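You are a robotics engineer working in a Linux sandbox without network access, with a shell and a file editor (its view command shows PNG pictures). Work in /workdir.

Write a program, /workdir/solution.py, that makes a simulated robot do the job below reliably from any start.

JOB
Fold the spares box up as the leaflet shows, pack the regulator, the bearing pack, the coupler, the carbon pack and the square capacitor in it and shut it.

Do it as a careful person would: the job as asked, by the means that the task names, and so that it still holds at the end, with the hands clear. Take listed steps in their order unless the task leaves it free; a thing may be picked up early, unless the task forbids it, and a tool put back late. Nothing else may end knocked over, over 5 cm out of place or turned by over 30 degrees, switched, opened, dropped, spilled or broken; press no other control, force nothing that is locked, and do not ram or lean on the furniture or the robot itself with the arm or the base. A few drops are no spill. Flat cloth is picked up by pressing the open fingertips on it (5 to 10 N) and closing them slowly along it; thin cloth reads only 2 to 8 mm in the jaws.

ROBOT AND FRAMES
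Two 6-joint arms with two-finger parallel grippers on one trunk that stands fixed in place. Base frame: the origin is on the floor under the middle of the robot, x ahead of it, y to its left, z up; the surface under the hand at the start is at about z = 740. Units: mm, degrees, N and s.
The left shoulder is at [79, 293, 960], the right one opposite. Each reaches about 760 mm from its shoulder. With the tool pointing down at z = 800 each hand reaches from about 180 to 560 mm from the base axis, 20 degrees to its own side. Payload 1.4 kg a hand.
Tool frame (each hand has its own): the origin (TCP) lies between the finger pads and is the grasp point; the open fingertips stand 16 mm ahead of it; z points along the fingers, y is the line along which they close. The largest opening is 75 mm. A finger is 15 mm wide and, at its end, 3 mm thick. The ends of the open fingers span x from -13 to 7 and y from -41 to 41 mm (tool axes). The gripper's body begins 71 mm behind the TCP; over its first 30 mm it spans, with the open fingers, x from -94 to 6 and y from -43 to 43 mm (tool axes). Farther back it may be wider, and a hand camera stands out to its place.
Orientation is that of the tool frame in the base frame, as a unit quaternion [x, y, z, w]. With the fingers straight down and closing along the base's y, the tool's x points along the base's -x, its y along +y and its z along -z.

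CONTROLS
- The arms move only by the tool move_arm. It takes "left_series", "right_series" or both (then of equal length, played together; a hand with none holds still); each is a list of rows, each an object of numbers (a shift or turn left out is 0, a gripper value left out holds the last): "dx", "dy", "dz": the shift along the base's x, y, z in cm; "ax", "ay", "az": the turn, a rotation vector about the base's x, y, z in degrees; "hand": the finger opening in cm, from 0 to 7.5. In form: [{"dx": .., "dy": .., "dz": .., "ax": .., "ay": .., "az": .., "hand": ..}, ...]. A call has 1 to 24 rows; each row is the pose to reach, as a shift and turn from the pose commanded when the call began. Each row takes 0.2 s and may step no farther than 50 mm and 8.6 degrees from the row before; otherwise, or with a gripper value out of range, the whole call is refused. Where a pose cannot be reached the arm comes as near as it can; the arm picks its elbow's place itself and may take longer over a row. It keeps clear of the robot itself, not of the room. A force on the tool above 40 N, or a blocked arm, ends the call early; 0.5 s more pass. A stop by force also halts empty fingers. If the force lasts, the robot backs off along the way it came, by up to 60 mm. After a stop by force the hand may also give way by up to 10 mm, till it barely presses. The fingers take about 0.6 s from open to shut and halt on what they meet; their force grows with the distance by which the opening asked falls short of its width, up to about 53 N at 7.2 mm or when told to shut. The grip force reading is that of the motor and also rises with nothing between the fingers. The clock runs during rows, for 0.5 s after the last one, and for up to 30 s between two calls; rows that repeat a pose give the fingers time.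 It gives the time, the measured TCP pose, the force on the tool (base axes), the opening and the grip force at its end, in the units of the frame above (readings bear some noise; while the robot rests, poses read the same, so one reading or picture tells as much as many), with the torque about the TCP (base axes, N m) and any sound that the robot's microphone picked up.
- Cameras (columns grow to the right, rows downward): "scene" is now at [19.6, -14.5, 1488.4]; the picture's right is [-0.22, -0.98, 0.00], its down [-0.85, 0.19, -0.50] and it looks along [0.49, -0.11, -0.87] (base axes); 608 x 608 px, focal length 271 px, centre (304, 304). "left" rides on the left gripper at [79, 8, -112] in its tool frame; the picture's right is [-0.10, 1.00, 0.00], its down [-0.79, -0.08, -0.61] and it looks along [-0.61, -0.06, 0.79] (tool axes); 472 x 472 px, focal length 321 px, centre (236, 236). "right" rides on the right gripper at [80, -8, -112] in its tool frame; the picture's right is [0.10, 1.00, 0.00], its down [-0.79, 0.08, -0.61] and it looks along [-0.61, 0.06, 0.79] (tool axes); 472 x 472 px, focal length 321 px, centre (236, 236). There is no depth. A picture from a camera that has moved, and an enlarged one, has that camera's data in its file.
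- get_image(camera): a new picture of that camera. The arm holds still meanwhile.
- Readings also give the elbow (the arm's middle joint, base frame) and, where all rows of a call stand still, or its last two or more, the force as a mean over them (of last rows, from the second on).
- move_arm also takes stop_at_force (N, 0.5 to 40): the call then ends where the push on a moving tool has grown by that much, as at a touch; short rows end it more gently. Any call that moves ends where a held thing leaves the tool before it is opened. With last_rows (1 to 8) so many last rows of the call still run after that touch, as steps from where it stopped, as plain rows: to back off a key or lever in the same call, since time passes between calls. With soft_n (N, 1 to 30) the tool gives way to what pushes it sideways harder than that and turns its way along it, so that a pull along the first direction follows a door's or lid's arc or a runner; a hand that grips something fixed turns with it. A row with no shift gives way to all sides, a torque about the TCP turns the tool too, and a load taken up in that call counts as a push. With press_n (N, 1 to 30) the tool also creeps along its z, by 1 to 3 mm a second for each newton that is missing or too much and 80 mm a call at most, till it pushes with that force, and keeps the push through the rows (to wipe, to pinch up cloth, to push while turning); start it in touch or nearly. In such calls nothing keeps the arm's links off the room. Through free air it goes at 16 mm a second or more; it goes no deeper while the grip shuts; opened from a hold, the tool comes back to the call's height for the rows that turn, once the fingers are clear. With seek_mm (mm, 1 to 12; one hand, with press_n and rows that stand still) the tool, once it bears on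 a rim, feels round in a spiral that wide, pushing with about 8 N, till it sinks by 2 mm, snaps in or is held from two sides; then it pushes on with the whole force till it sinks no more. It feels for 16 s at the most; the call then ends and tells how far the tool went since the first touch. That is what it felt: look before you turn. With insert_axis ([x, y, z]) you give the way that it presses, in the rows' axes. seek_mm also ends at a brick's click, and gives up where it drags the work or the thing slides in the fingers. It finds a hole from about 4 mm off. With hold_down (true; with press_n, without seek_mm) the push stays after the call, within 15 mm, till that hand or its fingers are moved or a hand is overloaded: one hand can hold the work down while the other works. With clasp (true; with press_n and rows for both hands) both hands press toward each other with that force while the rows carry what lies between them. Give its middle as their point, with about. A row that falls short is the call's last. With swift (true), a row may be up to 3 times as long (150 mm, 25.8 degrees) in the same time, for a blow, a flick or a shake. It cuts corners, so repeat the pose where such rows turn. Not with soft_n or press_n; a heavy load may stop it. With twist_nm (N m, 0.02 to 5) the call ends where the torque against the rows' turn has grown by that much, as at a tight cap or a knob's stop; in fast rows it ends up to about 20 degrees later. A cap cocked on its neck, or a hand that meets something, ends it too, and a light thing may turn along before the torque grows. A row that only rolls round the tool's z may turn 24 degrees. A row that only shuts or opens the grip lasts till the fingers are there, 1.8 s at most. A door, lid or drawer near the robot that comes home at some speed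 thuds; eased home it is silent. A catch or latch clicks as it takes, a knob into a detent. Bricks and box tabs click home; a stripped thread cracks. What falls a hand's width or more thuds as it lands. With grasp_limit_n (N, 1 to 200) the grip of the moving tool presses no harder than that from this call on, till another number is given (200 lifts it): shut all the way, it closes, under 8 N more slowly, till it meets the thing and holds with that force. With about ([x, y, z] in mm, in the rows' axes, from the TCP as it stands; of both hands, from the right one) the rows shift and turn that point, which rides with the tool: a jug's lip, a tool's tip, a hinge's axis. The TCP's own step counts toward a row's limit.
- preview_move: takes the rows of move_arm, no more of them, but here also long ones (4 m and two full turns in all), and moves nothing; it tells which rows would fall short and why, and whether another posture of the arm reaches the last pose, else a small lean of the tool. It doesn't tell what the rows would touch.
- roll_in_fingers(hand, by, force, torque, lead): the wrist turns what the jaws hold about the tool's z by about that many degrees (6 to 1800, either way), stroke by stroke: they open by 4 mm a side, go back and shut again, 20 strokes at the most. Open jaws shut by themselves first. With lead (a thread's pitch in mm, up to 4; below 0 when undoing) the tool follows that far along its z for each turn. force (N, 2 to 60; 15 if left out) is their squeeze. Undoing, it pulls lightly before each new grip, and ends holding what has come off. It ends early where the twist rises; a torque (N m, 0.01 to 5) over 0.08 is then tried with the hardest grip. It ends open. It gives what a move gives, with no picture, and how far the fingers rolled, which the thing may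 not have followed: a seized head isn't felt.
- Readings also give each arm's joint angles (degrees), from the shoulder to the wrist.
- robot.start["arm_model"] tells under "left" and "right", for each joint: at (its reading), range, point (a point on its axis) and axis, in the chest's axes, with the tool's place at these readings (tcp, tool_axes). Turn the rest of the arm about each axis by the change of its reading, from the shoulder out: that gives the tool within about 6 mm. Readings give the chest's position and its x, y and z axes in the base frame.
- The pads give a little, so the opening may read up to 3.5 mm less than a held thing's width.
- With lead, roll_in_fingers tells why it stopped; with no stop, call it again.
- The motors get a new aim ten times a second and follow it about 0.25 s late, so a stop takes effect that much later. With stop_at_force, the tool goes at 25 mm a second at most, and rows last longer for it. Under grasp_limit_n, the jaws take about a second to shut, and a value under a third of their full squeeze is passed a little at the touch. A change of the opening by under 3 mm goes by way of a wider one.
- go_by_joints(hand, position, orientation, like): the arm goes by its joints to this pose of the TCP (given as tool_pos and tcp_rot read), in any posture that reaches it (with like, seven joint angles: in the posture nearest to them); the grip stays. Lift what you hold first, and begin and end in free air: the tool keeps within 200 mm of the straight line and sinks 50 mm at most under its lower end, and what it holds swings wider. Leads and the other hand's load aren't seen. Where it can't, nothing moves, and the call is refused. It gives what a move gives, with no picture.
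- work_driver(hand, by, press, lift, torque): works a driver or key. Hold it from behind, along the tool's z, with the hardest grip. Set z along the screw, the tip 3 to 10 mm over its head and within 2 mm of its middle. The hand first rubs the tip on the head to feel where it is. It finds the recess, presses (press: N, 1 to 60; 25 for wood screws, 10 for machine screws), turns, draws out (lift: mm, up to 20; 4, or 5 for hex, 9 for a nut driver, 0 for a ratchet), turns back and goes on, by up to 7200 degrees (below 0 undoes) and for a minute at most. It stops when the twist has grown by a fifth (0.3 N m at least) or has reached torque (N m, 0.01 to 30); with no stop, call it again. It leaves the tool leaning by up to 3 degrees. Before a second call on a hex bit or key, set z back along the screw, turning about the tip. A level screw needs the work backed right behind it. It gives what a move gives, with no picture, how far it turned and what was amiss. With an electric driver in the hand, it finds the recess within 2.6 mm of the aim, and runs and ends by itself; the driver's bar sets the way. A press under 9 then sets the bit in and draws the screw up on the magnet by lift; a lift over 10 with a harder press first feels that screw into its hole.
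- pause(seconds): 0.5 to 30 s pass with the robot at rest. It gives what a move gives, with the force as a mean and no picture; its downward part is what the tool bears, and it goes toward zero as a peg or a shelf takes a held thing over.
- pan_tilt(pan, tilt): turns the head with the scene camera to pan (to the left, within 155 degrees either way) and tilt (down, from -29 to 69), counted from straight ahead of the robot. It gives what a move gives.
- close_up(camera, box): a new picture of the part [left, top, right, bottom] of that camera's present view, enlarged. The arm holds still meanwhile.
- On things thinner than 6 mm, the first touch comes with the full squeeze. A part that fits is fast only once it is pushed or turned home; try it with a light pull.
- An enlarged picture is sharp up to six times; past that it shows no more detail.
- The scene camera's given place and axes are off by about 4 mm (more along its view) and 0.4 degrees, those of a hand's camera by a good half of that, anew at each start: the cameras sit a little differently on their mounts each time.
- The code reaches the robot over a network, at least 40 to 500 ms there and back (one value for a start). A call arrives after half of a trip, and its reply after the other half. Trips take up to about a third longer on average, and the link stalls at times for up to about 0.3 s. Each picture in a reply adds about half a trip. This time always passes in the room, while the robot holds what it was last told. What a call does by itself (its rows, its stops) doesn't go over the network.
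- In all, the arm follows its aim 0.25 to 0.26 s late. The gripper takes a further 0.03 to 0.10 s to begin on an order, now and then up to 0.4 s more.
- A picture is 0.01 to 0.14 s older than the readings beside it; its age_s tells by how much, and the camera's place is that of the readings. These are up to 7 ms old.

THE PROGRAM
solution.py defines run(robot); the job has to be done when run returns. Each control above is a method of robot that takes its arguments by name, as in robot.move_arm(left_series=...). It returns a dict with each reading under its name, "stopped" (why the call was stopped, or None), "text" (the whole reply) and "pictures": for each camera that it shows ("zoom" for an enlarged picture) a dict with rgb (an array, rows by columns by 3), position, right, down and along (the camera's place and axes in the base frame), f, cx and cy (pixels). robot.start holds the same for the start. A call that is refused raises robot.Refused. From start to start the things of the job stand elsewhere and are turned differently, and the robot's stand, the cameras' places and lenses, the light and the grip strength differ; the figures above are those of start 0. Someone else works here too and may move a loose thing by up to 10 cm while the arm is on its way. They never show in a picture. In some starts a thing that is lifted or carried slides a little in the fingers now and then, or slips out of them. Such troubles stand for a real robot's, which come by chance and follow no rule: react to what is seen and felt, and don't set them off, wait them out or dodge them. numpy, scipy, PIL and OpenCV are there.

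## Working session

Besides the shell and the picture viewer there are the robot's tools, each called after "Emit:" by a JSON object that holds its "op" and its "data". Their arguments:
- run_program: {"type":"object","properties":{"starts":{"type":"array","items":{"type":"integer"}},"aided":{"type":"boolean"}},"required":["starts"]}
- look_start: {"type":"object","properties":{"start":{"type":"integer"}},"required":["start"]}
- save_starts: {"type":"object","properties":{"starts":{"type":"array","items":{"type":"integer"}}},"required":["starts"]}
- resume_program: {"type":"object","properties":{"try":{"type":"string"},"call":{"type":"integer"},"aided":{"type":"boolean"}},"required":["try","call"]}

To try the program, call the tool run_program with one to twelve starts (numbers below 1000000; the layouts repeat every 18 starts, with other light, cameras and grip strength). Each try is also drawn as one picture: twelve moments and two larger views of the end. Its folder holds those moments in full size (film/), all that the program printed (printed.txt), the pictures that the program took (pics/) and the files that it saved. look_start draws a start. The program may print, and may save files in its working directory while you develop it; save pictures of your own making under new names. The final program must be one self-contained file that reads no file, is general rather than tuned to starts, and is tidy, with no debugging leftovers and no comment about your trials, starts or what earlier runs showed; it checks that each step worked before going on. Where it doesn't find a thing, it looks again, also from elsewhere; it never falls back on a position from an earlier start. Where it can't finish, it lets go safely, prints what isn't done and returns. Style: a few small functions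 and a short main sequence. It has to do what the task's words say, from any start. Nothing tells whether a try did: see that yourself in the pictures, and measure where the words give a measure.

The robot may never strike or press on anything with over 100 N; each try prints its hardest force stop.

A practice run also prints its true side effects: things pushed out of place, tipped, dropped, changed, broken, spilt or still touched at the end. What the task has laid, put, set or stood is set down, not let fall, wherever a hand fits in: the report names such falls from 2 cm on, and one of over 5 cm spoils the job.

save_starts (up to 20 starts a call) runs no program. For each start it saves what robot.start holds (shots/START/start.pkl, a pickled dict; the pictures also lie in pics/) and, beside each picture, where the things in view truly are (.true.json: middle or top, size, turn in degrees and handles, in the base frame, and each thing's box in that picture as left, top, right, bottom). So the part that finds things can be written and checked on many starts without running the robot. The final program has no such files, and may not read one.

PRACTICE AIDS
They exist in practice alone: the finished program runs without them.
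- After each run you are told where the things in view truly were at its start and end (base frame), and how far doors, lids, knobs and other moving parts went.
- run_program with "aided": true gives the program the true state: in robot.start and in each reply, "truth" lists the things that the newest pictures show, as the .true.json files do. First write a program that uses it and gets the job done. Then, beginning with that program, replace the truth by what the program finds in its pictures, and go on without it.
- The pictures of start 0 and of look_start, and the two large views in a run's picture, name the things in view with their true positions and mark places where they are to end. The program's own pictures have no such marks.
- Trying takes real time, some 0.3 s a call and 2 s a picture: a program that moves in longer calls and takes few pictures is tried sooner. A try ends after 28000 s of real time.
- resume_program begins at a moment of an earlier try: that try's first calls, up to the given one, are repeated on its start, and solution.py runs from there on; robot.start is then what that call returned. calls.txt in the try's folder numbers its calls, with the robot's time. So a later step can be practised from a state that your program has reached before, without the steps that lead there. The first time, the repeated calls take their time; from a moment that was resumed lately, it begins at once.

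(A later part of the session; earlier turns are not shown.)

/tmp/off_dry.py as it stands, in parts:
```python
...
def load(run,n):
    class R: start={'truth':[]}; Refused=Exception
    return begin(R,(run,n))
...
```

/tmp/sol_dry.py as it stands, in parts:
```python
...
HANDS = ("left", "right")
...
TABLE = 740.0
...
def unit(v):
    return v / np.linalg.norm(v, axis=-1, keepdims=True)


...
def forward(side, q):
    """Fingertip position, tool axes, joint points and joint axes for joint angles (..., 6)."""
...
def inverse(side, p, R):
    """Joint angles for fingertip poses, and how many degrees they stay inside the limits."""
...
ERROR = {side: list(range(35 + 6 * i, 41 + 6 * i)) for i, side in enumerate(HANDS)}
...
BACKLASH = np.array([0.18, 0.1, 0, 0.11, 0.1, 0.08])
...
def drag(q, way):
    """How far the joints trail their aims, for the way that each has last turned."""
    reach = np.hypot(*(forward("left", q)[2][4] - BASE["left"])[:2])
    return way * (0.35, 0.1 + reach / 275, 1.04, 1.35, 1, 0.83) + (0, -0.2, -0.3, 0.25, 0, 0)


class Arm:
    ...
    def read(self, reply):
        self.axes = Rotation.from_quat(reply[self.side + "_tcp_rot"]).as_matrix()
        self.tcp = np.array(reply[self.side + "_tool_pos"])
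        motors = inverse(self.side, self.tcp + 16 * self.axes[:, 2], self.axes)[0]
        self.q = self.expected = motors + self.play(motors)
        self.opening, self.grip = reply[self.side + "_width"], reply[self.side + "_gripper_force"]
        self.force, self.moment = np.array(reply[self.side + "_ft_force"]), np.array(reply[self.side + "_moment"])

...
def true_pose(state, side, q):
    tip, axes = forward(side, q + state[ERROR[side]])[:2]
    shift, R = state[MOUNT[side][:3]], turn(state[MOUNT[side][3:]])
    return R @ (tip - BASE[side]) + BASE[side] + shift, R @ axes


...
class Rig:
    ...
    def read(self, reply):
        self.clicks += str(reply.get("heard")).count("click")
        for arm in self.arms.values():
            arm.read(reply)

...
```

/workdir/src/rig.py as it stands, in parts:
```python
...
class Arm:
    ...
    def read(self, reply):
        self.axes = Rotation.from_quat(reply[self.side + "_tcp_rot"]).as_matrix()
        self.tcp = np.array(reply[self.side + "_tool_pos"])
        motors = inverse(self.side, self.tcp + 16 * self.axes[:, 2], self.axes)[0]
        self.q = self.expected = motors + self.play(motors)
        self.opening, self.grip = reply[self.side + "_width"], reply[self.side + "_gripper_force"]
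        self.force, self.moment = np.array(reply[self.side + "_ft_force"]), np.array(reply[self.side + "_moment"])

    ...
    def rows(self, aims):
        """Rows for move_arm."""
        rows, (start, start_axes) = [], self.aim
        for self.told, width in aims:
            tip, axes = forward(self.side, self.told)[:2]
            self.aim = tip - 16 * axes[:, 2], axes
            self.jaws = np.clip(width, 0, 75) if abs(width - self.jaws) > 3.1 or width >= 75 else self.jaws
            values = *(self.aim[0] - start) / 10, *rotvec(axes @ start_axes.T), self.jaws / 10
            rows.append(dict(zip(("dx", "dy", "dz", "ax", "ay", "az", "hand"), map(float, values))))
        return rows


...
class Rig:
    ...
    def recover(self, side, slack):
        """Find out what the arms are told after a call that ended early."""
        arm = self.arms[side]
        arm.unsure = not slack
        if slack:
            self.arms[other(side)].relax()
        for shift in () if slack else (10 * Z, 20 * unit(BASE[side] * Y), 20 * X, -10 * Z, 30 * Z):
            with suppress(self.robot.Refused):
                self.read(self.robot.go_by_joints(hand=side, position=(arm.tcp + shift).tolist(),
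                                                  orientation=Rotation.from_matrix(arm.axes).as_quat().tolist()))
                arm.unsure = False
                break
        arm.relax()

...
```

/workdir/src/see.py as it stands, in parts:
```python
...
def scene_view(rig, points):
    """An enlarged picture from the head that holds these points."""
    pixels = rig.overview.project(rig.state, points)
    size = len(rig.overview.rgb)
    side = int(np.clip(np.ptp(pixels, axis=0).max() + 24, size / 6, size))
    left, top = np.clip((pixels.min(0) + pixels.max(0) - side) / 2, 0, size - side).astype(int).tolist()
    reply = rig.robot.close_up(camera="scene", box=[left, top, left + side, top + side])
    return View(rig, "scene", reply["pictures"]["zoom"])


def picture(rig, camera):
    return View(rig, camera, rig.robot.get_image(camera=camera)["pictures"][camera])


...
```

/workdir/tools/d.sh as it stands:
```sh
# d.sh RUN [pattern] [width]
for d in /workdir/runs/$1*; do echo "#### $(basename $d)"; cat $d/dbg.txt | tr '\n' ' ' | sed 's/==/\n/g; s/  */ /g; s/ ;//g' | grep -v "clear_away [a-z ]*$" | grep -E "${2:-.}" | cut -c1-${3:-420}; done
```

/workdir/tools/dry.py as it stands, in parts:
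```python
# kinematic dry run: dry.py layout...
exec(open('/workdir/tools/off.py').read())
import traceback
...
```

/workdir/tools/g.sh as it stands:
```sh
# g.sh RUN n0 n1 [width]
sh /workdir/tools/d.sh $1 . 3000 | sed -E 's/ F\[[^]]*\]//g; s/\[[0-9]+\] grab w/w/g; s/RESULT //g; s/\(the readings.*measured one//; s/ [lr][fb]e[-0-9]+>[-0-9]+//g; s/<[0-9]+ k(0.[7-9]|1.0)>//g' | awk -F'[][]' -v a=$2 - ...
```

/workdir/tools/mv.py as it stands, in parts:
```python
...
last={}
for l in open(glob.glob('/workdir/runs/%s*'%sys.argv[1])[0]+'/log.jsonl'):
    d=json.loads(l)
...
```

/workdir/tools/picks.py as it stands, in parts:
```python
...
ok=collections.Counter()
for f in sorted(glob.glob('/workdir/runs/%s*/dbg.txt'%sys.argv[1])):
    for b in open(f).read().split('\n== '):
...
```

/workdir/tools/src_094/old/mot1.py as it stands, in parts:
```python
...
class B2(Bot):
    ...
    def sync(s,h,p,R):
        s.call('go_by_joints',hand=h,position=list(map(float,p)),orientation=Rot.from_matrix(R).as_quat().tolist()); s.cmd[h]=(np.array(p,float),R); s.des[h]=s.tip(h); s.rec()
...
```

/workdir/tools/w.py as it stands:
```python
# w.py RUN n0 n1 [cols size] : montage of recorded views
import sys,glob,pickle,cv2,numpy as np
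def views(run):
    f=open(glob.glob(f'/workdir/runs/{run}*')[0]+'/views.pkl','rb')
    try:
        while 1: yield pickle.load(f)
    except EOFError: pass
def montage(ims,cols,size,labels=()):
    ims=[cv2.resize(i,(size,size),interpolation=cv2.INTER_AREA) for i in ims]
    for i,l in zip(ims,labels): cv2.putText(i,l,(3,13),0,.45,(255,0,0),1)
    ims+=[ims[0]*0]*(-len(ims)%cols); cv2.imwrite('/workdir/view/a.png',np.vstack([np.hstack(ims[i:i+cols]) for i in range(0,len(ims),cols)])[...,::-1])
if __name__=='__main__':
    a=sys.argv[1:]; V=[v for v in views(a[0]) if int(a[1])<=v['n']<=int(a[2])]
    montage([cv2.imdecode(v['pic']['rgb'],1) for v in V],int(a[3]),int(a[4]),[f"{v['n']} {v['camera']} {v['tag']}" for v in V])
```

View /workdir/view/a.png

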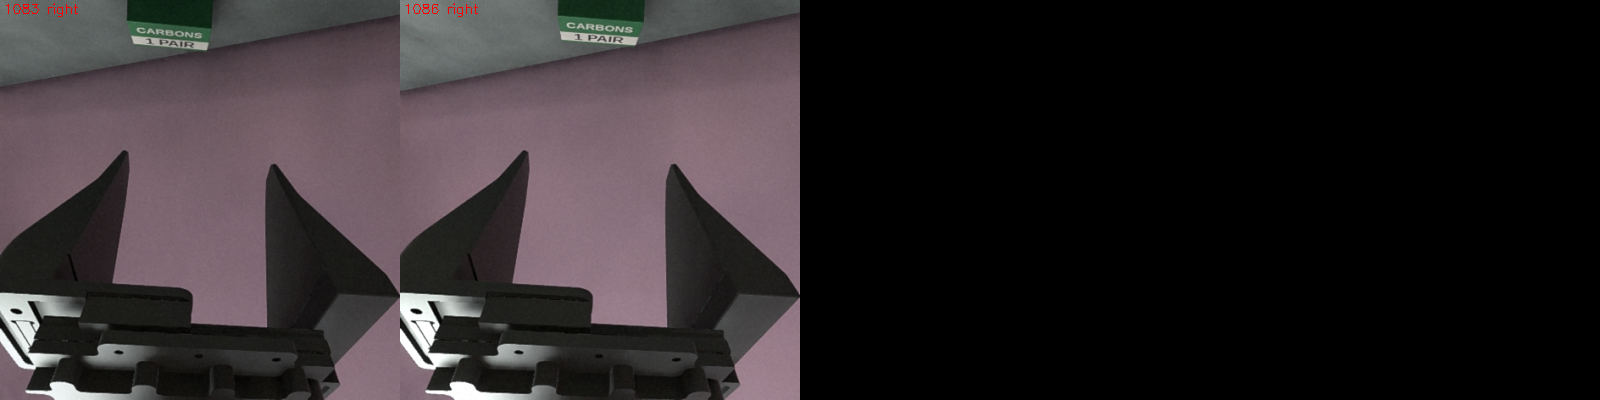

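```bash
cd /workdir && cat > tools/cl.py <<'E'
# cl.py RUN : fingertip place at the shutting of the jaws, against the true part
import re,glob,sys,json
exec(open('/workdir/tools/off.py').read())
for f in sorted(sum([glob.glob('/workdir/runs/%s*/dbg.txt'%a) for a in sys.argv[2:]],[])):
    L={}
    for l in open(f.replace('dbg.txt','log.jsonl')):
        d=json.loads(l); L[d['n']]=d
    k=0
    for b in open(f).read().split('\n== '):
        m=re.match(r'\[(\d+)\] (pack|clear_away) (regulator|bearing pack|coupler|carbon pack|square capacitor).*?plan (\w)-?\d+ le=(-?\d+) tu=(\d+) tw=(-?\d+)(?: ti=(-?\d+))?(?: sh=(\d+))?',b,re.S)
        if not m: continue
        w=re.findall(r' w(\d+)',b[m.end():].split('\n[')[0])[:3]
        if not w or not eval(sys.argv[1],dict(le=int(m[5]),w=int(w[-1]),name=m[3])): continue
        k+=1
        if k>3: break
        side={'l':'left','r':'right'}[m[4]]; n0=int(m[1]); c=None; seen=False
        for n in range(1,n0+30):
            d=L.get(n,{})
            if n>n0 and d.get('call')=='get_image' and L[n-1]['call']!='close_up' and n>n0+1: seen=True
            if seen and d.get('call')=='move_arm' and d[side+'_width']<=int(w[0])+1.5: break
            for t in d.get('truth',[]):
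                if t['name']==m[3]: c=np.array(t['centre'])
        out=[]
        for d in (L[n-1],L[n]):
            if side+'_tcp_rot' not in d: continue
            ax=Rotation.from_quat(d[side+'_tcp_rot']).as_matrix(); q=inverse(side,np.array(d[side+'_tool_pos'])+16*ax[:,2],ax)[0]
            q=q+0.85*np.cos(np.radians(q[1:4].sum()))*np.eye(6)[3]-BACKLASH*np.array(d['arms'][side]['way']); st=np.array(d['state']); tip=true_pose(st,side,q)[0]; g=true_pose(st,side,np.array(d['arms'][side]['goal']))[0]
            u=unit(ax[:,2]*(1,1,0)); F=lambda p:(round((p-c)@u),round((p-c)@np.cross(Z,u)),round(p[2]-TABLE))
            out+=[F(tip)]
        print(f[14:26].replace('_start','/').split('/d')[0],n,m[3][:3],*m.groups()[3:],'w',*w,'goal',F(g),*out,st[ERROR[side]][1:4])
E
python3 tools/cl.py "le>45 or w<12" 098 094 | sed 's/, /,/g; s/None/-/g'
```

```text
094/42/ 789 cou r 55 30 0 20 10 w 40 41 40 goal (-1,0,14) (1,-2,18) (0,1,13) [ 1.2 -0.3  0.7]
094/42/ 804 cou r 48 40 0 0 5 w 39 39 39 goal (2,0,10) (-1,-1,7) (2,1,7) [ 1.2 -0.3  0.7]
094/42/ 855 squ r 12 270 0 - 0 w 0 goal (-53,-38,13) (-57,-37,12) (-48,-41,14) [ 1.2 -0.3  0.7]
094/43/ 470 reg r 52 270 24 0 0 w 44 44 44 goal (6,-4,10) (1,-4,8) (6,-4,12) [ 0.9  0.7 -0.5]
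094/43/ 874 reg r 48 270 8 0 10 w 46 46 46 goal (1,-2,10) (-3,-1,6) (1,-1,9) [ 1.   0.5 -0.3]
094/43/ 906 bea r 12 90 0 - - w 0 goal (34,89,8) (24,89,7) (36,93,7) [ 0.9  0.5 -0.2]
094/46/ 783 cou l 22 30 0 - - w 4 goal (105,-2,8) (103,-3,8) (104,-3,8) [ 0.8 -0.   3.5]
094/49/ 76 reg l 12 0 0 0 0 w 10 goal (23,44,8) (25,44,16) (23,47,4) [ 0.7  0.4 -1.8]
094/49/ 824 cou r 52 20 0 0 10 w 39 39 39 goal (-1,-6,10) (-2,-4,8) (4,-4,18) [ 1.1  0.8 -0.1]
094/52/ 760 squ r 55 270 0 - 5 w 38 38 37 goal (5,0,15) (1,2,10) (4,2,14) [ 1.  -0.1 -2. ]
094/55/ 779 bea l 22 0 0 - - w 0 goal (88,35,8) (86,37,7) (88,36,7) [ 0.4  0.9 -3.8]
094/55/ 824 car l 48 270 0 - 5 w 49 49 49 goal (14,-5,10) (11,-2,6) (13,-3,8) [ 0.4  0.5 -4.1]
094/65/ 63 car r 30 270 0 - 0 w 15 0 goal (-44,-43,9) (-49,-41,6) (-38,-46,15) [ 0.6  0.3 -0.6]
094/65/ 844 cou l 52 340 0 0 10 w 39 39 39 goal (2,-1,10) (0,-4,6) (4,0,10) [1.1 0.4 1.9]
094/68/ 880 car r 52 270 8 - 0 w 49 49 49 goal (11,-8,10) (8,-8,7) (11,-8,7) [0.9 0.1 4.6]
094/71/ 740 reg r 55 0 -8 20 10 w 47 47 47 goal (1,-7,14) (-2,-9,19) (0,-7,16) [ 0.9 -0.2 -3.8]
094/71/ 902 car r 48 270 0 - 0 w 49 49 49 goal (11,-4,10) (7,-7,8) (8,-6,8) [ 0.9 -0.1 -3.7]
098/56/ 74 reg l 12 0 0 0 0 w 10 goal (-55,44,8) (-57,45,8) (-53,41,9) [0.8 0.5 1.1]
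098/57/ 1077 car r 55 0 -24 20 10 w 29 28 28 goal (-2,1,14) (-1,1,16) (0,2,14) [ 0.9 -0.3  1.6]
098/58/ 92 reg r 36 0 0 0 0 w 4 goal (67,73,9) (64,75,7) (70,77,12) [ 0.6  0.3 -1.1]
098/62/ 59 bea r 22 0 0 0 0 w 3 goal (-68,19,8) (-71,18,8) (-69,18,7) [0.7 0.5 2.9]
098/62/ 515 squ r 48 0 0 0 0 w 20 20 20 goal (1,4,15) (-3,3,9) (5,2,20) [0.7 0.5 2.7]
098/69/ 1050 reg l 52 270 8 20 0 w 0 goal (16,-24,14) (32,-24,43) (24,-22,26) [ 1.1 -0.1  3.4]
098/69/ 1067 reg r 52 0 -32 20 5 w 46 46 46 goal (9,-4,14) (8,-5,15) (13,-5,18) [ 1.1 -0.7  1.3]
098/69/ 1170 squ r 55 270 0 - 5 w 37 37 37 goal (4,-4,15) (2,-5,12) (6,-6,17) [ 1.1 -0.6  1.2]
098/81/ 952 car l 48 180 24 -20 10 w 0 goal (-3,2,13) (-13,6,-3) (13,-6,23) [ 1.7 -1.5 -3.9]
098/81/ 967 car l 55 180 24 -20 10 w 0 goal (4,0,14) (1,-1,15) (13,-4,27) [ 1.7 -1.5 -3.9]
098/81/ 982 car l 52 180 24 -20 5 w 0 goal (8,0,14) (6,-1,14) (16,-1,24) [ 1.7 -1.5 -3.9]
098/83/ 997 cou l 55 340 0 -20 10 w 41 41 41 goal (6,-1,14) (7,-2,15) (7,0,12) [1.1 0.2 2.3]
098/86/ 917 bea l 22 270 0 -20 10 w 0 goal (8,0,12) (-22,-4,-2) (18,1,27) [ 1.1 -1.4 -4. ]
098/86/ 1091 car r 52 270 0 - 5 w 0 goal (5,-4,10) (8,5,30) (9,3,31) [0.6 0.5 4.1]
098/86/ 1109 car r 52 270 0 - 5 w 0 goal (8,-4,10) (11,5,30) (14,3,33) [0.6 0.5 4.1]
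098/89/ 808 reg r 55 0 -8 20 10 w 35 35 35 goal (4,0,14) (-5,2,-1) (11,0,25) [ 0.7  0.1 -3.5]
```

```bash
cd /workdir && cat > tools/jq.py <<'E'
import re,glob,sys,json
exec(open('/workdir/tools/off.py').read())
for a in sys.argv[1:]:
    run,side,n0,n1=a.split(','); side={'l':'left','r':'right'}[side]; print(a)
    for l in open(glob.glob('/workdir/runs/%s*/log.jsonl'%run)[0]):
        d=json.loads(l)
        if int(n0)<=d['n']<=int(n1) and side+'_tcp_rot' in d and d['call'] in('move_arm','pause'):
            ax=Rotation.from_quat(d[side+'_tcp_rot']).as_matrix(); tip=np.array(d[side+'_tool_pos'])+16*ax[:,2]; q=inverse(side,tip,ax)[0]; A=d['arms'][side]
            print(d['n'],d['call'][:2],'t%.1f'%d['clock'],'q',q.round().astype(int),'q-told',q-A['told'],'way',np.array(A['way']).round().astype(int),'F',np.round(d[side+'_ft_force']).astype(int),'z%d'%(tip[2]-740),'w%d'%d[side+'_width'],(d['stopped'] or '')[:40])
E
python3 tools/jq.py 098_start81,l,948,953 098_start81,l,964,967 098_start86,r,1087,1091 098_start86,l,914,917 098_start89,r,805,808| sed 's/  */ /g; s/\[ /[/g'
```

```text
098_start81,l,948,953
948 mo t2269.1 q [-27 62 -37 23 -18 6] q-told [-0.5 -1.9 1.3 -1.8 -0.5 -0.1] way [1 1 -1 1 0 0] F [-18 9 1] z79 w59 
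949 pa t2271.1 q [-27 62 -37 24 -18 6] q-told [-0.5 -1.7 0.9 -1.1 -0.4 -0.1] way [1 1 -1 1 0 0] F [-16 8 0] z78 w59 
951 mo t2274.4 q [-26 89 -71 34 -17 7] q-told [-0.5 -2.7 4.6 -1.2 -1. -0.7] way [1 1 -1 1 1 1] F [-6 1 2] z-11 w59 
952 mo t2277.8 q [-26 88 -70 25 -17 7] q-told [-0.5 -3.7 5.8 -7. -0.9 0.1] way [1 1 -1 -1 1 0] F [6 -3 0] z12 w0 
953 mo t2281.9 q [-27 62 -35 15 -17 6] q-told [0.6 2.6 1.1 -2. 1.4 1.2] way [-1 -1 1 -1 -1 -1] F [-9 5 -1] z88 w17 stopped in row 14 (left hand): the arm w
098_start81,l,964,967
964 pa t2307.4 q [-28 59 -27 7 -20 8] q-told [0.2 -1.1 -1.8 -1.6 1.1 0.7] way [-1 1 1 1 -1 0] F [3 -1 2] z81 w59 
966 mo t2310.6 q [-26 78 -47 12 -19 8] q-told [-0.4 -2.5 1.4 -0.3 -1. -0.9] way [1 1 -1 1 1 1] F [-19 8 4] z4 w59 
967 mo t2314.0 q [-26 79 -50 10 -19 8] q-told [-0.4 -1.6 -1.2 1.2 -0.8 -0.7] way [1 1 -1 -1 1 1] F [-13 5 4] z16 w0 
098_start86,r,1087,1091
1087 mo t2389.8 q [29 50 -13 -7 8 9] q-told [-0.4 -4.7 3.7 -5.2 -2.9 -1.1] way [1 1 -1 1 1 1] F [-13 -7 2] z123 w74 
1088 pa t2391.6 q [29 50 -13 -7 8 9] q-told [-0.2 -4.7 3.8 -5.2 -3. -1.2] way [1 1 -1 1 1 1] F [-12 -8 1] z123 w74 
1090 mo t2394.4 q [28 66 -26 -10 7 8] q-told [0.4 -5.2 5.5 -3.1 -1.6 0.3] way [-1 1 -1 -1 -1 -1] F [-15 -7 4] z47 w74 
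1091 mo t2397.7 q [28 66 -26 -9 7 8] q-told [0.3 -5.1 5. -5.5 -3.3 -1.4] way [-1 1 -1 1 1 1] F [-10 -5 3] z47 w0 
098_start86,l,914,917
914 pa t2027.4 q [-25 76 -72 73 2 26] q-told [-0.1 -0.8 4.1 -1.6 0.4 0.2] way [0 1 -1 1 0 0] F [2 -1 -4] z68 w75 
916 mo t2030.2 q [-25 86 -76 70 2 26] q-told [0.5 -0.3 -0.1 7.9 1.2 1. ] way [-1 1 -1 -1 -1 -1] F [3 -1 4] z-5 w75 
917 mo t2033.5 q [-25 80 -68 58 2 26] q-told [0.4 -2.2 5.8 -3.8 1. 0.9] way [-1 -1 1 -1 -1 -1] F [-6 3 -1] z20 w0 
098_start89,r,805,808
805 pa t1768.4 q [25 62 -29 6 -12 -28] q-told [0.2 2.2 -0.1 0.7 1.1 0.9] way [-1 -1 1 -1 -1 -1] F [14 7 -4] z71 w74 
807 mo t1771.3 q [26 87 -62 17 -15 -30] q-told [-0.4 -1.6 1.7 0.3 -0.7 -0.3] way [1 1 -1 1 1 1] F [-14 -8 4] z-14 w74 
808 mo t1774.7 q [26 86 -64 15 -15 -30] q-told [-0.2 2.6 -0.4 1. 0.8 0.7] way [1 -1 -1 -1 -1 -1] F [3 1 0] z14 w35 
```

```bash
cd /workdir && cat > tools/sync.py <<'E'
import re,glob,sys,json
exec(open('/workdir/tools/off.py').read())
for f in sorted(sum([glob.glob('/workdir/runs/%s*/log.jsonl'%a) for a in sys.argv[1:]],[])):
    D=[json.loads(l) for l in open(f)]; out=[]
    for side in HANDS:
        seg=[]; why='start'; n0=0
        for d in D+[dict(stopped='end',n=0,call='')]:
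            if d.get('stopped') or d['call']=='go_by_joints':
                if len(seg)>3:
                    m=np.median(seg,0)
                    if np.linalg.norm(m)>6: out.append(f"{side[0]}[{n0}+{len(seg)} {why}]{m.round().astype(int)}")
                seg=[]; n0=d['n']; why=re.sub(r'stopped.*?\((.).*?hand\): the','\\1',d.get('stopped') or 'joints')[:7]
            elif d['call']=='move_arm' and side+'_tcp_rot' in d and 'arms' in d:
                A=d['arms'][side]; told=np.array(A['told'])
                if np.abs(A['load']).max()>0 or d[side+'_tool_pos'][2]<800 or (seg and np.all(told==lt)): continue
                lt=told; ax=Rotation.from_quat(d[side+'_tcp_rot']).as_matrix(); tip=np.array(d[side+'_tool_pos'])+16*ax[:,2]
                seg.append(tip-forward(side,told-drag(told,np.array(A['way'])))[0])
    print(f[14:25].replace('_start','/'),*out)
E
python3 tools/sync.py 098 094| sed 's/  */ /g; s/\[ /[/g' | cut -c1-400
```

```text
094/42
094/43 r[645+14 r force][-6 -3 -4]
094/44
094/46 l[129+35 joints][-6 0 1]
094/49
094/52
094/54
094/55
094/63 r[110+53 r force][-7 1 -5]
094/65
094/68
094/71
098/56
098/57
098/58
098/59
098/61 r[255+148 r force][19 -42 51]
098/62 r[992+50 r force][-7 4 -5]
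098/66
098/69 l[29+28 l force][-9 12 -30] r[29+17 l force][2 6 0] r[167+81 r force][6 -4 -7]
098/81 l[953+24 l arm w][5 -4 10] l[1033+7 joints][-9 4 -27]
098/83
098/86 r[997+171 r force][3 11 27]
098/89
```

```bash
cd /workdir && grep -c go_by_joints runs/0[89]*/calls.txt | grep -v ':0' | sed 's/runs.//; s/.calls.txt//' | tr '\n' ' '; sed 's/np.linalg.norm(m)>6/why=="joints"/' tools/sync.py > /tmp/s2.py; python3 /tmp/s2.py $(grep -l go_by_joints runs/09*/calls.txt | cut -d/ -f2) | sed 's/  */ /g; s/\[ /[/g' | cut -c1-300; grep -h '"call": "go_by_joints"' runs/094_start46/log.jsonl | python3 -c "
import sys,json
for l in sys.stdin: print(json.loads(l)['text'][:420])"; python3 - <<'E'
import json
for r,n in(('098_start61',255),('098_start86',997),('098_start69',29),('098_start62',992)):
  for l in open('/workdir/runs/%s/log.jsonl'%r):
    d=json.loads(l)
    if d['n']==n: print(r,d['stopped'])
E
```

```text
094/46 l[129+35 joints][-6 0 1] r[129+69 joints][1 0 -2]
098/81 l[1012+8 joints][-1 0 5] l[1033+7 joints][-9 4 -27] r[1033+6 joints][-1 -1 2]
clock: 246.8
left_tool_pos: [274.3, 301.4, 1128.4]
left_tcp_rot: [0.052, 0.868, 0.03, 0.493]
left_ft_force: [-0.3, 0.2, 0.3]
left_moment: [0.01, -0.01, 0.0]
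left_width: 55.6
left_gripper_force: 0.0
left_joint angles: [2.7, -47.0, 0.0, 114.5, 53.3, 92.4, -5.5]
left_elbow: [-112.8, 307.9, 1139.9]
right_tool_pos: [358.2, -487.9, 1202.5]
right_tcp_rot: [0.429, 0.765, -0.368, 0.308]
right_ft_force: [-8.8, -0.6, -10.3]
rig
098_start61 stopped (right hand): the force on the tool passed its limit at 40 N (the readings are from after the stop); the commanded pose is now the measured one
098_start86 stopped in row 13 (right hand): the force on the tool passed its limit at 40 N (the readings are from after the stop); the commanded pose is now the measured one
098_start69 stopped (left hand): the force on the tool passed its limit at 40 N (the readings are from after the stop); the commanded pose is now the measured one
098_start62 stopped in row 2 (right hand): the force on the tool passed its limit at 40 N (the readings are from after the stop); the commanded pose is now the measured one
```

```bash
cd /workdir && sh tools/g.sh 098_start61 205 310 520;  sh tools/g.sh 098_start61 449 480 420; echo; sh tools/g.sh 098_start56 200 240 600; sh tools/g.sh 098_start56 359 390 600; sh tools/g.sh 098_start56 648 700 600
```

```text
 [211] raise_side left side plan r5 al=0 fl=180 sk=6 58/3 58/9 57/17 56/26 55/34 51/42 44/42 [238] box [289, -200, 114] ls=18 
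 [238] raise_side left side plan r14 pe=152 al=25 fl=180 sk=0 75/18 75/18 70/18 68/18 67/24 66/30 64/38 63/45 61/53 59/60 55/67 51/72 [260] box [280, -187, 116] ls=40 
 [260] raise_side left side plan r19 pe=152 al=50 fl=180 sk=0 75/40 75/40 63/40 58/38 58/37 54/37 50/36 50/38 45/39 42/43 40/42 36/46 [285] box [269, -171, 119] 
 [285] raise_side left side plan r14 pe=152 al=50 fl=180 sk=0 75/39 75/39 62/39 62/35 58/35 55/35 52/35 50/36 46/37 42/41 40/36 34/36 [310] box [258, -156, 123] ls=36 rs=82 
 [310] raise_side left side plan r14 pe=152 al=50 fl=180 sk=6 75/36 75/36 60/28 57/25 57/20 54/31 51/31 51/33 46/34 44/36 43/36 38/36 [335] box [252, -145, 124] 
 [449] clear_away square capacitor plan r7 pe=152 al=50 fl=180 sk=20 75/-1 75/-1 56/-1 55/-1 55/-1 55/-1 54/-1 53/-1 51/-1 51/-1 48/-1 48/-1 [476] box [228, -89, 144] 
 [476] raise_side left side plan r1 pe=152 al=50 fl=180 sk=20 75/12 75/1 56/1 56/1 56/1 56/1 56/1 52/1 52/1 52/1 47/1 47/1 [503] box [225, -84, 145] 

 [205] raise_side right side <208 k0.1 > right side: the box is not where it was [213] box [336, -77, 143] 
 [213] raise_side right side <217 k0.3 > [225] box [363, -83, 144] plan r13 al=50 fl=0 sk=0 57/2 57/7 56/14 56/22 55/31 54/40 52/48 [253] box [362, -83, 144] rs=20 
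 [359] push_ear left front ear [370] box [365, -100, 125] ls=84 plan r11 pe=155 fi=80 la=0 le=24 sw=22 | l8 x=50 y=-110 ro=80 le=15 sw=-20 <377 k0.1 > left front ear: the box is not where it was [387] box [364, -98, 125] 
 [387] push_ear left front ear plan r7 pe=155 fi=0 la=-55 le=24 sw=0 | l10 x=50 y=-110 ro=80 le=15 sw=-20 <394 k0.1 > left front ear: the box is not where it was [403] box [364, -96, 125] 
 [648] bow front wall [659] box [345, -119, 5] plan r19 al=0 fl=180 sk=0 [666] tipped w2 g58 at[ 98 -60 78] dp[ 7 -15 2] box [354, -161, 5] tilt51 bw=-2 fw=51 lfe=87 rfe=91 rs=90 [676] box [346, -111, 6] bw=-0 fw=26 rs=82 
 [676] snap wall top plan r17 al=10 fl=180 sk=-7 | l18 x=0 y=15 ro=-80 le=15 sw=0 <683 k0.1 > wall top: the box is not where it was [693] box [344, -109, 6] 
 [693] snap wall top plan r15 al=10 fl=180 sk=-7 | l18 x=0 y=15 ro=80 le=0 sw=0 <700 k0.1 > wall top: the box is not where it was [710] box [344, -108, 6] fw=25 
```

```bash
cd /workdir && head -1 runs/098_start56/dbg.txt | cut -c150-900; python3 - <<'E'
import json,numpy as np
np.set_printoptions(precision=1,suppress=True,linewidth=200)
last=None
for l in open('/workdir/runs/098_start56/log.jsonl'):
    d=json.loads(l)
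    if 'state' in d:
        s=np.array(d['state']); e=np.r_[s[41:47],s[23:29]]
        if last is None or np.abs(e-last)[:6].max()>0.9: print(d['n'],e); last=e
E
python3 tools/sync.py 098_start56
```

```text
0.9  0.  -0.9  0. ] [ 2.6 -0.3 -1.7] ; [ 0.1  0.7  0.5  2.4 -0.1 -3.4] [11.7 -0.3 -0.4 -0.  -0.9  0. ] [ 2.9 -3.   0.6] ; 
1 [ 0.   0.5  0.3  0.   0.   0.   0.   0.   0.   0.  -0.9  0. ]
42 [ 0.1  0.7  0.4  2.   0.5 -3.3  7.2  0.6 -0.3 -0.1 -0.8  0. ]
140 [-0.   0.7  0.4  2.4 -0.5 -3.6 12.5 -1.1 -0.4 -0.  -0.9  0. ]
608 [-0.   1.3  0.1  2.7 -1.4 -3.5 14.6 -1.5 -0.1 -0.1 -1.   0. ]
098/56
```

```bash
cd /workdir && cat > /tmp/cv.py <<'E'
import sys; sys.path.insert(0,'/workdir/tools')
from w import *
ims=[];lab=[];c=[]
for v in views('098_start56'):
    if v['n'] in (208,217,377,683):
        rgb=cv2.imdecode(v['pic']['rgb'],1); s=cv2.GaussianBlur(rgb.astype(np.float32),(0,0),.8); y=s@np.float32([10,10,-20])/(s.sum(2)+20)
        ims.append(rgb); lab.append(f"{v['n']} {v['camera']}"); c.append(cv2.applyColorMap(np.uint8(np.clip((y+1)*64,0,255)),cv2.COLORMAP_TURBO)[...,::-1].copy()); print(v['n'],np.histogram(y[:330],np.arange(-1.5,3.1,.25))[0]//1000)
montage(ims+c,4,330,lab)
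E
python3 /tmp/cv.py
```

```text
208 [ 0  0  0  0  0  0  0  0  0  0 71  9  5  2  0  0  0  1]
217 [ 0  0  0  0  0  0  0  0  0  0 69  9  4  4  0  0  0  1]
377 [ 0  0  0  0  0  0  0  0  0  0 96 18  7  6  0  0  0  0]
683 [ 0  0  0  0  0  0  0  0  0  0 50 45  9  4  1  1  1  1]
```

View /workdir/view/a.png

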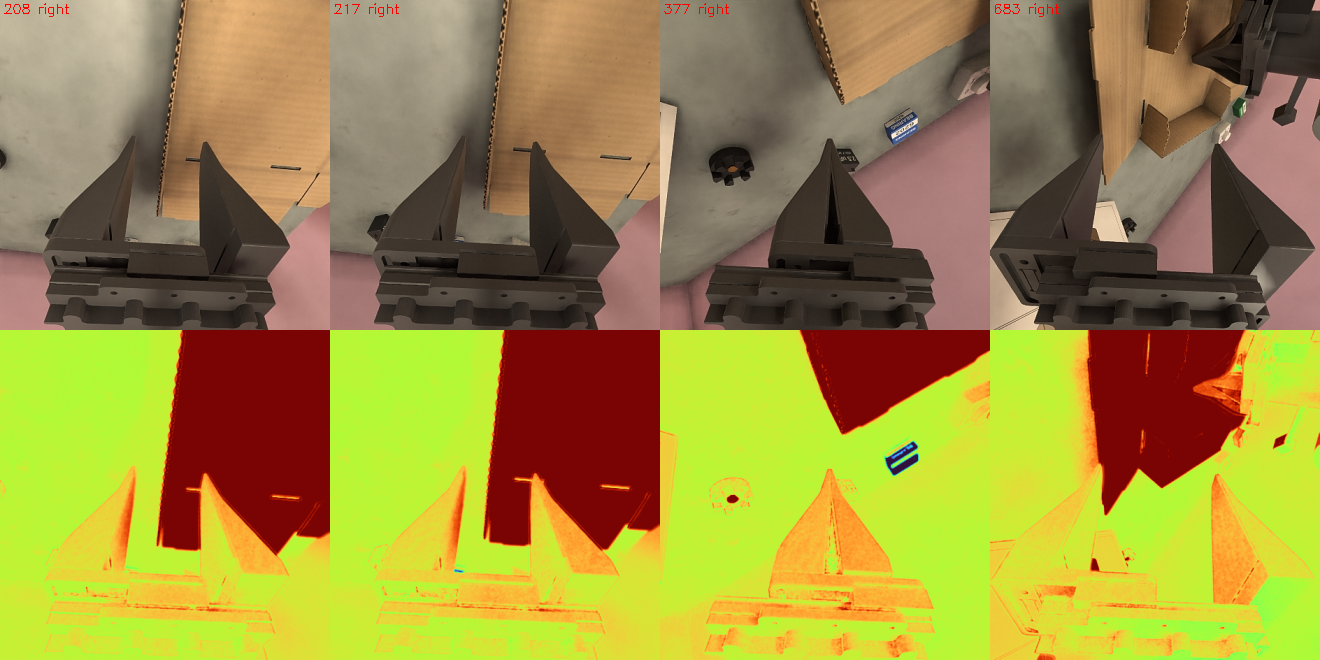

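```bash
cd /workdir && cat > /tmp/cv2.py <<'E'
import sys; sys.path.insert(0,'/workdir/tools')
from w import *
import os
def Y(rgb):
    s=cv2.GaussianBlur(rgb.astype(np.float32),(0,0),.8); return s@np.float32([10,10,-20])/(s.sum(2)+20)
rows=[]
for r in sorted(glob.glob('/workdir/runs/09[1348]_start*')):
    r=os.path.basename(r); got={}
    f=open(f'/workdir/runs/{r}/views.pkl','rb')
    while 1:
        try: v=pickle.load(f)
        except EOFError: break
        if v['n']>260: break
        if v['n']<15: continue
        y=Y(cv2.imdecode(v['pic']['rgb'],1)); y=y[:170] if v['camera']!='scene' else y
        got.setdefault(v['camera'],[]).append(y[::4,::4].ravel())
    for c,ys in got.items():
        y=np.concatenate(ys); t=y.mean()
        for _ in range(10): a,b=np.median(y[y<t]),np.median(y[y>=t]); t=(a+b)/2
        s=Y(cv2.imread(f'/workdir/runs/{r}/pics/000_{c}.png')[...,::-1]); ref=np.median(s[-150:-60,150:-150])
        rows.append((c,r[4:].replace('start',''),a,np.quantile(y[y<t],.9),b,np.quantile(y[y>=t],.1),ref))
for k in('hand','scene'):
    R=sorted([r for r in rows if (r[0]=='scene')==(k=='scene')],key=lambda r:r[2]); A=np.array([r[2:] for r in R])
    print(k,len(R)); [print(' ',r[0],r[1],np.round(r[2:],2)) for r in R[:4]+R[-5:]]
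    D=A[:,:4]-A[:,4:]; print(' min',A.min(0).round(2),'max',A.max(0).round(2),'\n rel min',D.min(0).round(2),'max',D.max(0).round(2))
E
python3 /tmp/cv2.py
```

```text
Traceback (most recent call last):
  File "/tmp/cv2.py", line 2, in <module>
    from w import *
  File "/workdir/tools/w.py", line 2, in <module>
    import sys,glob,pickle,cv2,numpy as np
  File "/tmp/cv2.py", line 15, in <module>
    y=Y(cv2.imdecode(v['pic']['rgb'],1)); y=y[:170] if v['camera']!='scene' else y
        ^^^
NameError: name 'cv2' is not defined
```

```bash
cd /workdir && mv /tmp/cv2.py /tmp/cast.py && rm -rf /tmp/__pycache__ && python3 /tmp/cast.py
```

```text
hand 94
  left 41 [-0.6   0.    1.3   0.63 -0.55]
  left 55 [-0.6  -0.25  1.54  1.42 -0.19]
  right 81 [-0.58 -0.21  1.48  1.38 -0.45]
  right 55 [-0.56 -0.2   1.53  1.41 -0.29]
  right 62 [0.69 1.04 2.72 2.59 0.7 ]
  left 56 [0.71 1.   2.63 2.52 0.76]
  right 40 [0.78 1.15 2.88 2.78 0.91]
  left 40 [0.9  1.25 2.93 2.81 1.07]
  right 56 [1.15 1.41 3.15 3.02 1.29]
 min [-0.6  -0.25 -0.07 -0.16 -0.55] max [1.15 1.41 3.15 3.02 1.29] 
 rel min [-0.45 -0.21 -0.08 -0.17] max [0.14 0.69 2.22 2.13]
scene 48
  scene 81 [-0.89 -0.41  1.26  0.8  -0.99]
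  scene 68 [-0.67 -0.18  1.57  1.35 -0.81]
  scene 55 [-0.61 -0.22  1.54  1.29 -0.73]
  scene 41 [-0.6  -0.15  1.39  1.01  0.88]
  scene 40 [0.4  0.84 2.54 1.95 0.42]
  scene 34 [0.43 0.76 2.45 2.3  0.41]
  scene 62 [0.46 0.85 2.5  2.12 0.38]
  scene 83 [0.52 0.91 2.6  2.36 0.34]
  scene 56 [0.67 1.   2.72 2.41 0.64]
 min [-0.89 -0.41  1.26  0.8  -0.99] max [0.67 1.   2.72 2.41 1.88] 
 rel min [-1.91 -1.25 -0.12 -0.68] max [0.3  0.8  2.43 2.24]
```

```bash
cd /workdir && python3 - <<'E'
import json,numpy as np
from scipy.spatial.transform import Rotation as R
np.set_printoptions(precision=1,suppress=True,linewidth=200)
for r,n in(('094_start46',129),('098_start81',1012),('098_start81',1033)):
  for l in open('/workdir/runs/%s/log.jsonl'%r):
    d=json.loads(l)
    if n-3<=d['n']<=n+1 and 'left_tool_pos' in d: print(r,d['n'],d['call'],d['clock'],np.array(d['left_tool_pos']),R.from_quat(d['left_tcp_rot']).as_matrix()[:,2]*100,(d['stopped'] or '')[:50])
E
cat src/lid.py | head -0; grep -n "unsure\|recover" src/*.py | cut -c1-120
```

```text
094_start46 126 move_arm 242.9 [ 274.3  301.4 1128.4] [ 85.9   0.1 -51.2] 
094_start46 128 move_arm 246.1 [ 274.3  301.4 1128.4] [ 85.9   0.1 -51.2] 
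094_start46 129 go_by_joints 246.8 [ 274.3  301.4 1128.4] [ 85.9   0.1 -51.2] 
098_start81 1009 pause 2421.6 [667.2  54.2 846.3] [ 78.8  25.3 -56.2] 
098_start81 1011 move_arm 2424.6 [683.1  70.6 814.3] [ 77.   27.1 -57.8] 
098_start81 1012 go_by_joints 2425.6 [683.7  70.1 818. ] [ 77.3  27.  -57.5] 
098_start81 1013 move_arm 2429.0 [652.7  53.7 911.7] [ 80.   25.2 -54.5] 
098_start81 1030 move_arm 2469.5 [685.6  79.8 750.1] [ 75.8  25.7 -60. ] 
098_start81 1031 move_arm 2472.9 [682.9  85.2 845.5] [ 75.6  26.  -60.1] 
098_start81 1032 move_arm 2474.2 [684.7  83.3 874.7] [ 77.5  24.8 -58.1] 
098_start81 1033 go_by_joints 2475.2 [689.4  81.4 909. ] [ 80.6  23.6 -54.2] 
098_start81 1034 pause 2477.2 [685.3  83.3 896.5] [ 78.7  24.4 -56.6] 
src/dev.py:43:        for h in arms: rig.arms[h]=Arm.__new__(Arm); rig.arms[h].__dict__.update(arms[h]); rig.arms[h].gri
src/rig.py:35:        self.side, self.way, self.camera_shift, self.unsure = side, np.zeros(6), np.zeros(3), False
src/rig.py:137:                self.recover(side, bool(stop))
src/rig.py:140:        if arm.unsure:
src/rig.py:141:            self.recover(side, False)
src/rig.py:143:    def recover(self, side, slack):
src/rig.py:146:        arm.unsure = not slack
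src/rig.py:153:                arm.unsure = False
```

```bash
cd /workdir && sh tools/g.sh 098_start81 918 918 500; python3 - <<'E'
import json,numpy as np
np.set_printoptions(precision=1,suppress=True,linewidth=200)
for r,n in(('098_start81',951),('098_start86',916),('098_start89',807)):
  for l in open('/workdir/runs/%s/log.jsonl'%r):
    d=json.loads(l)
    if d['n']==n: s=np.array(d['state']); print(r,s[17:20],s[23:26])
E
python3 tools/jq.py 098_start81,l,925,935 | sed 's/  */ /g; s/\[ /[/g'; python3 tools/sum.py 09[134] | grep -o '[0-9]*[a-z]*:[a-z]* [^ ]*N[^ ]*' | cut -c1-80| head
```

```text
 [918] pack coupler [919] box [479, -2, 143] plan l9 le=30 tu=60 tw=0 | l13 le=30 ti=0 tu=180 tw=0 go=0 h0.59 [ 13 5 -34]; h0.55 [ 22 2 -34]; h0.56 [ 19 2 -34]; w39 w39 <936 k0.1 [ 54 64 -20]> w39 
098_start81 [-19.1   6.8  -0.4] [-1.2  3.4  1.3]
098_start86 [-22.    1.9  -0.5] [21.5  0.3 -2.4]
098_start89 [ 5.7 -2.5 -2.1] [-17.   -0.6   1.1]
098_start81,l,925,935
925 pa t2215.3 q [-24 74 -68 84 -31 -80] q-told [-0.1 -3.4 8.2 -3.6 0.9 1.1] way [0 1 -1 1 -1 -1] F [6 -2 1] z77 w65 
927 mo t2216.9 q [-23 71 -65 82 -31 -80] q-told [-0.4 -5.8 11.3 -6. 0.2 1. ] way [1 1 -1 1 0 -1] F [4 -2 2] z82 w65 
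928 pa t2218.9 q [-23 72 -63 82 -31 -80] q-told [-0.3 -5.7 12.6 -5.8 0.3 0.9] way [1 1 -1 1 0 -1] F [-6 2 -1] z76 w65 
930 mo t2221.8 q [-21 78 -65 73 -31 -77] q-told [-0.6 -4.1 -0.3 -0.2 -1.2 -0.4] way [1 1 1 -1 1 1] F [-7 3 5] z27 w65 
931 mo t2225.1 q [-21 80 -65 75 -31 -78] q-told [-0.4 -1.4 1.4 -1.3 -1.1 0.6] way [1 1 -1 1 1 -1] F [-1 0 2] z4 w38 
932 mo t2227.3 q [-24 73 -71 83 -31 -80] q-told [0.2 -0.4 5.3 -4.3 0. 1.3] way [-1 -1 -1 1 0 -1] F [6 -1 -3] z98 w38 
933 mo t2232.7 q [-35 39 -3 31 0 4] q-told [0.4 2. 2.4 1.3 -1.4 -0.7] way [-1 -1 1 -1 1 1] F [-1 1 -5] z73 w38 
934 pa t2234.7 q [-36 39 -4 31 0 4] q-told [0.3 2. 1.7 1.2 -1.1 -0.7] way [-1 -1 1 -1 1 1] F [0 1 -5] z78 w38 
356clear:cp >N,
357clear:cp >N,
358clear:cp >N,
359clear:cp >N,
360clear:cp >N,
361clear:cp >N,
362clear:cp >N,
363clear:cp >N,
364clear:cp >N,
365clear:cp >N,
```

```bash
cd /workdir
python3 - <<'E'
import re,glob,numpy as np,collections
B=collections.defaultdict(list)
for f in glob.glob('/workdir/runs/09[348]_*/dbg.txt'):
    rows=[]
    for b in open(f).read().split('\n== '):
        m=re.match(r'\[(\d+)\] (pack|clear_away) (\w\w\w).*?plan (\w)-?\d+ le=(-?\d+)',b,re.S)
        if not m: continue
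        pre=re.split(r' w\d',b[m.end():])[0]
        for s,x,y in re.findall(r'h(\d\.\d\d) \[ *(-?\d+) +(-?\d+)',pre): rows.append((m[3],float(s),int(x),int(y)))
    if len(rows)<6: continue
    med=np.median([r[2:] for r in rows],0)
    for n,s,x,y in rows: B[n,min(7,int(s*10))].append(np.hypot(x-med[0],y-med[1]))
for n in sorted({k[0] for k in B}): print(n,' '.join(f".{k[1]}: n{len(v)} {np.median(v):.0f}/{np.quantile(v,.9):.0f} |" for k,v in sorted(B.items()) if k[0]==n))
E
```

```text
bea .3: n2 3/3 | .4: n10 4/7 | .5: n7 2/4 | .6: n45 3/4 | .7: n64 2/6 |
car .3: n12 2/10 | .4: n21 2/6 | .5: n25 2/6 | .6: n63 2/6 | .7: n26 2/3 |
cou .3: n2 55/56 | .4: n18 6/15 | .5: n89 4/8 | .6: n37 4/17 |
reg .3: n7 18/39 | .4: n14 7/9 | .5: n24 3/8 | .6: n24 2/5 | .7: n69 2/5 |
squ .3: n3 16/18 | .5: n3 4/4 | .6: n38 3/5 | .7: n69 2/5 |
```

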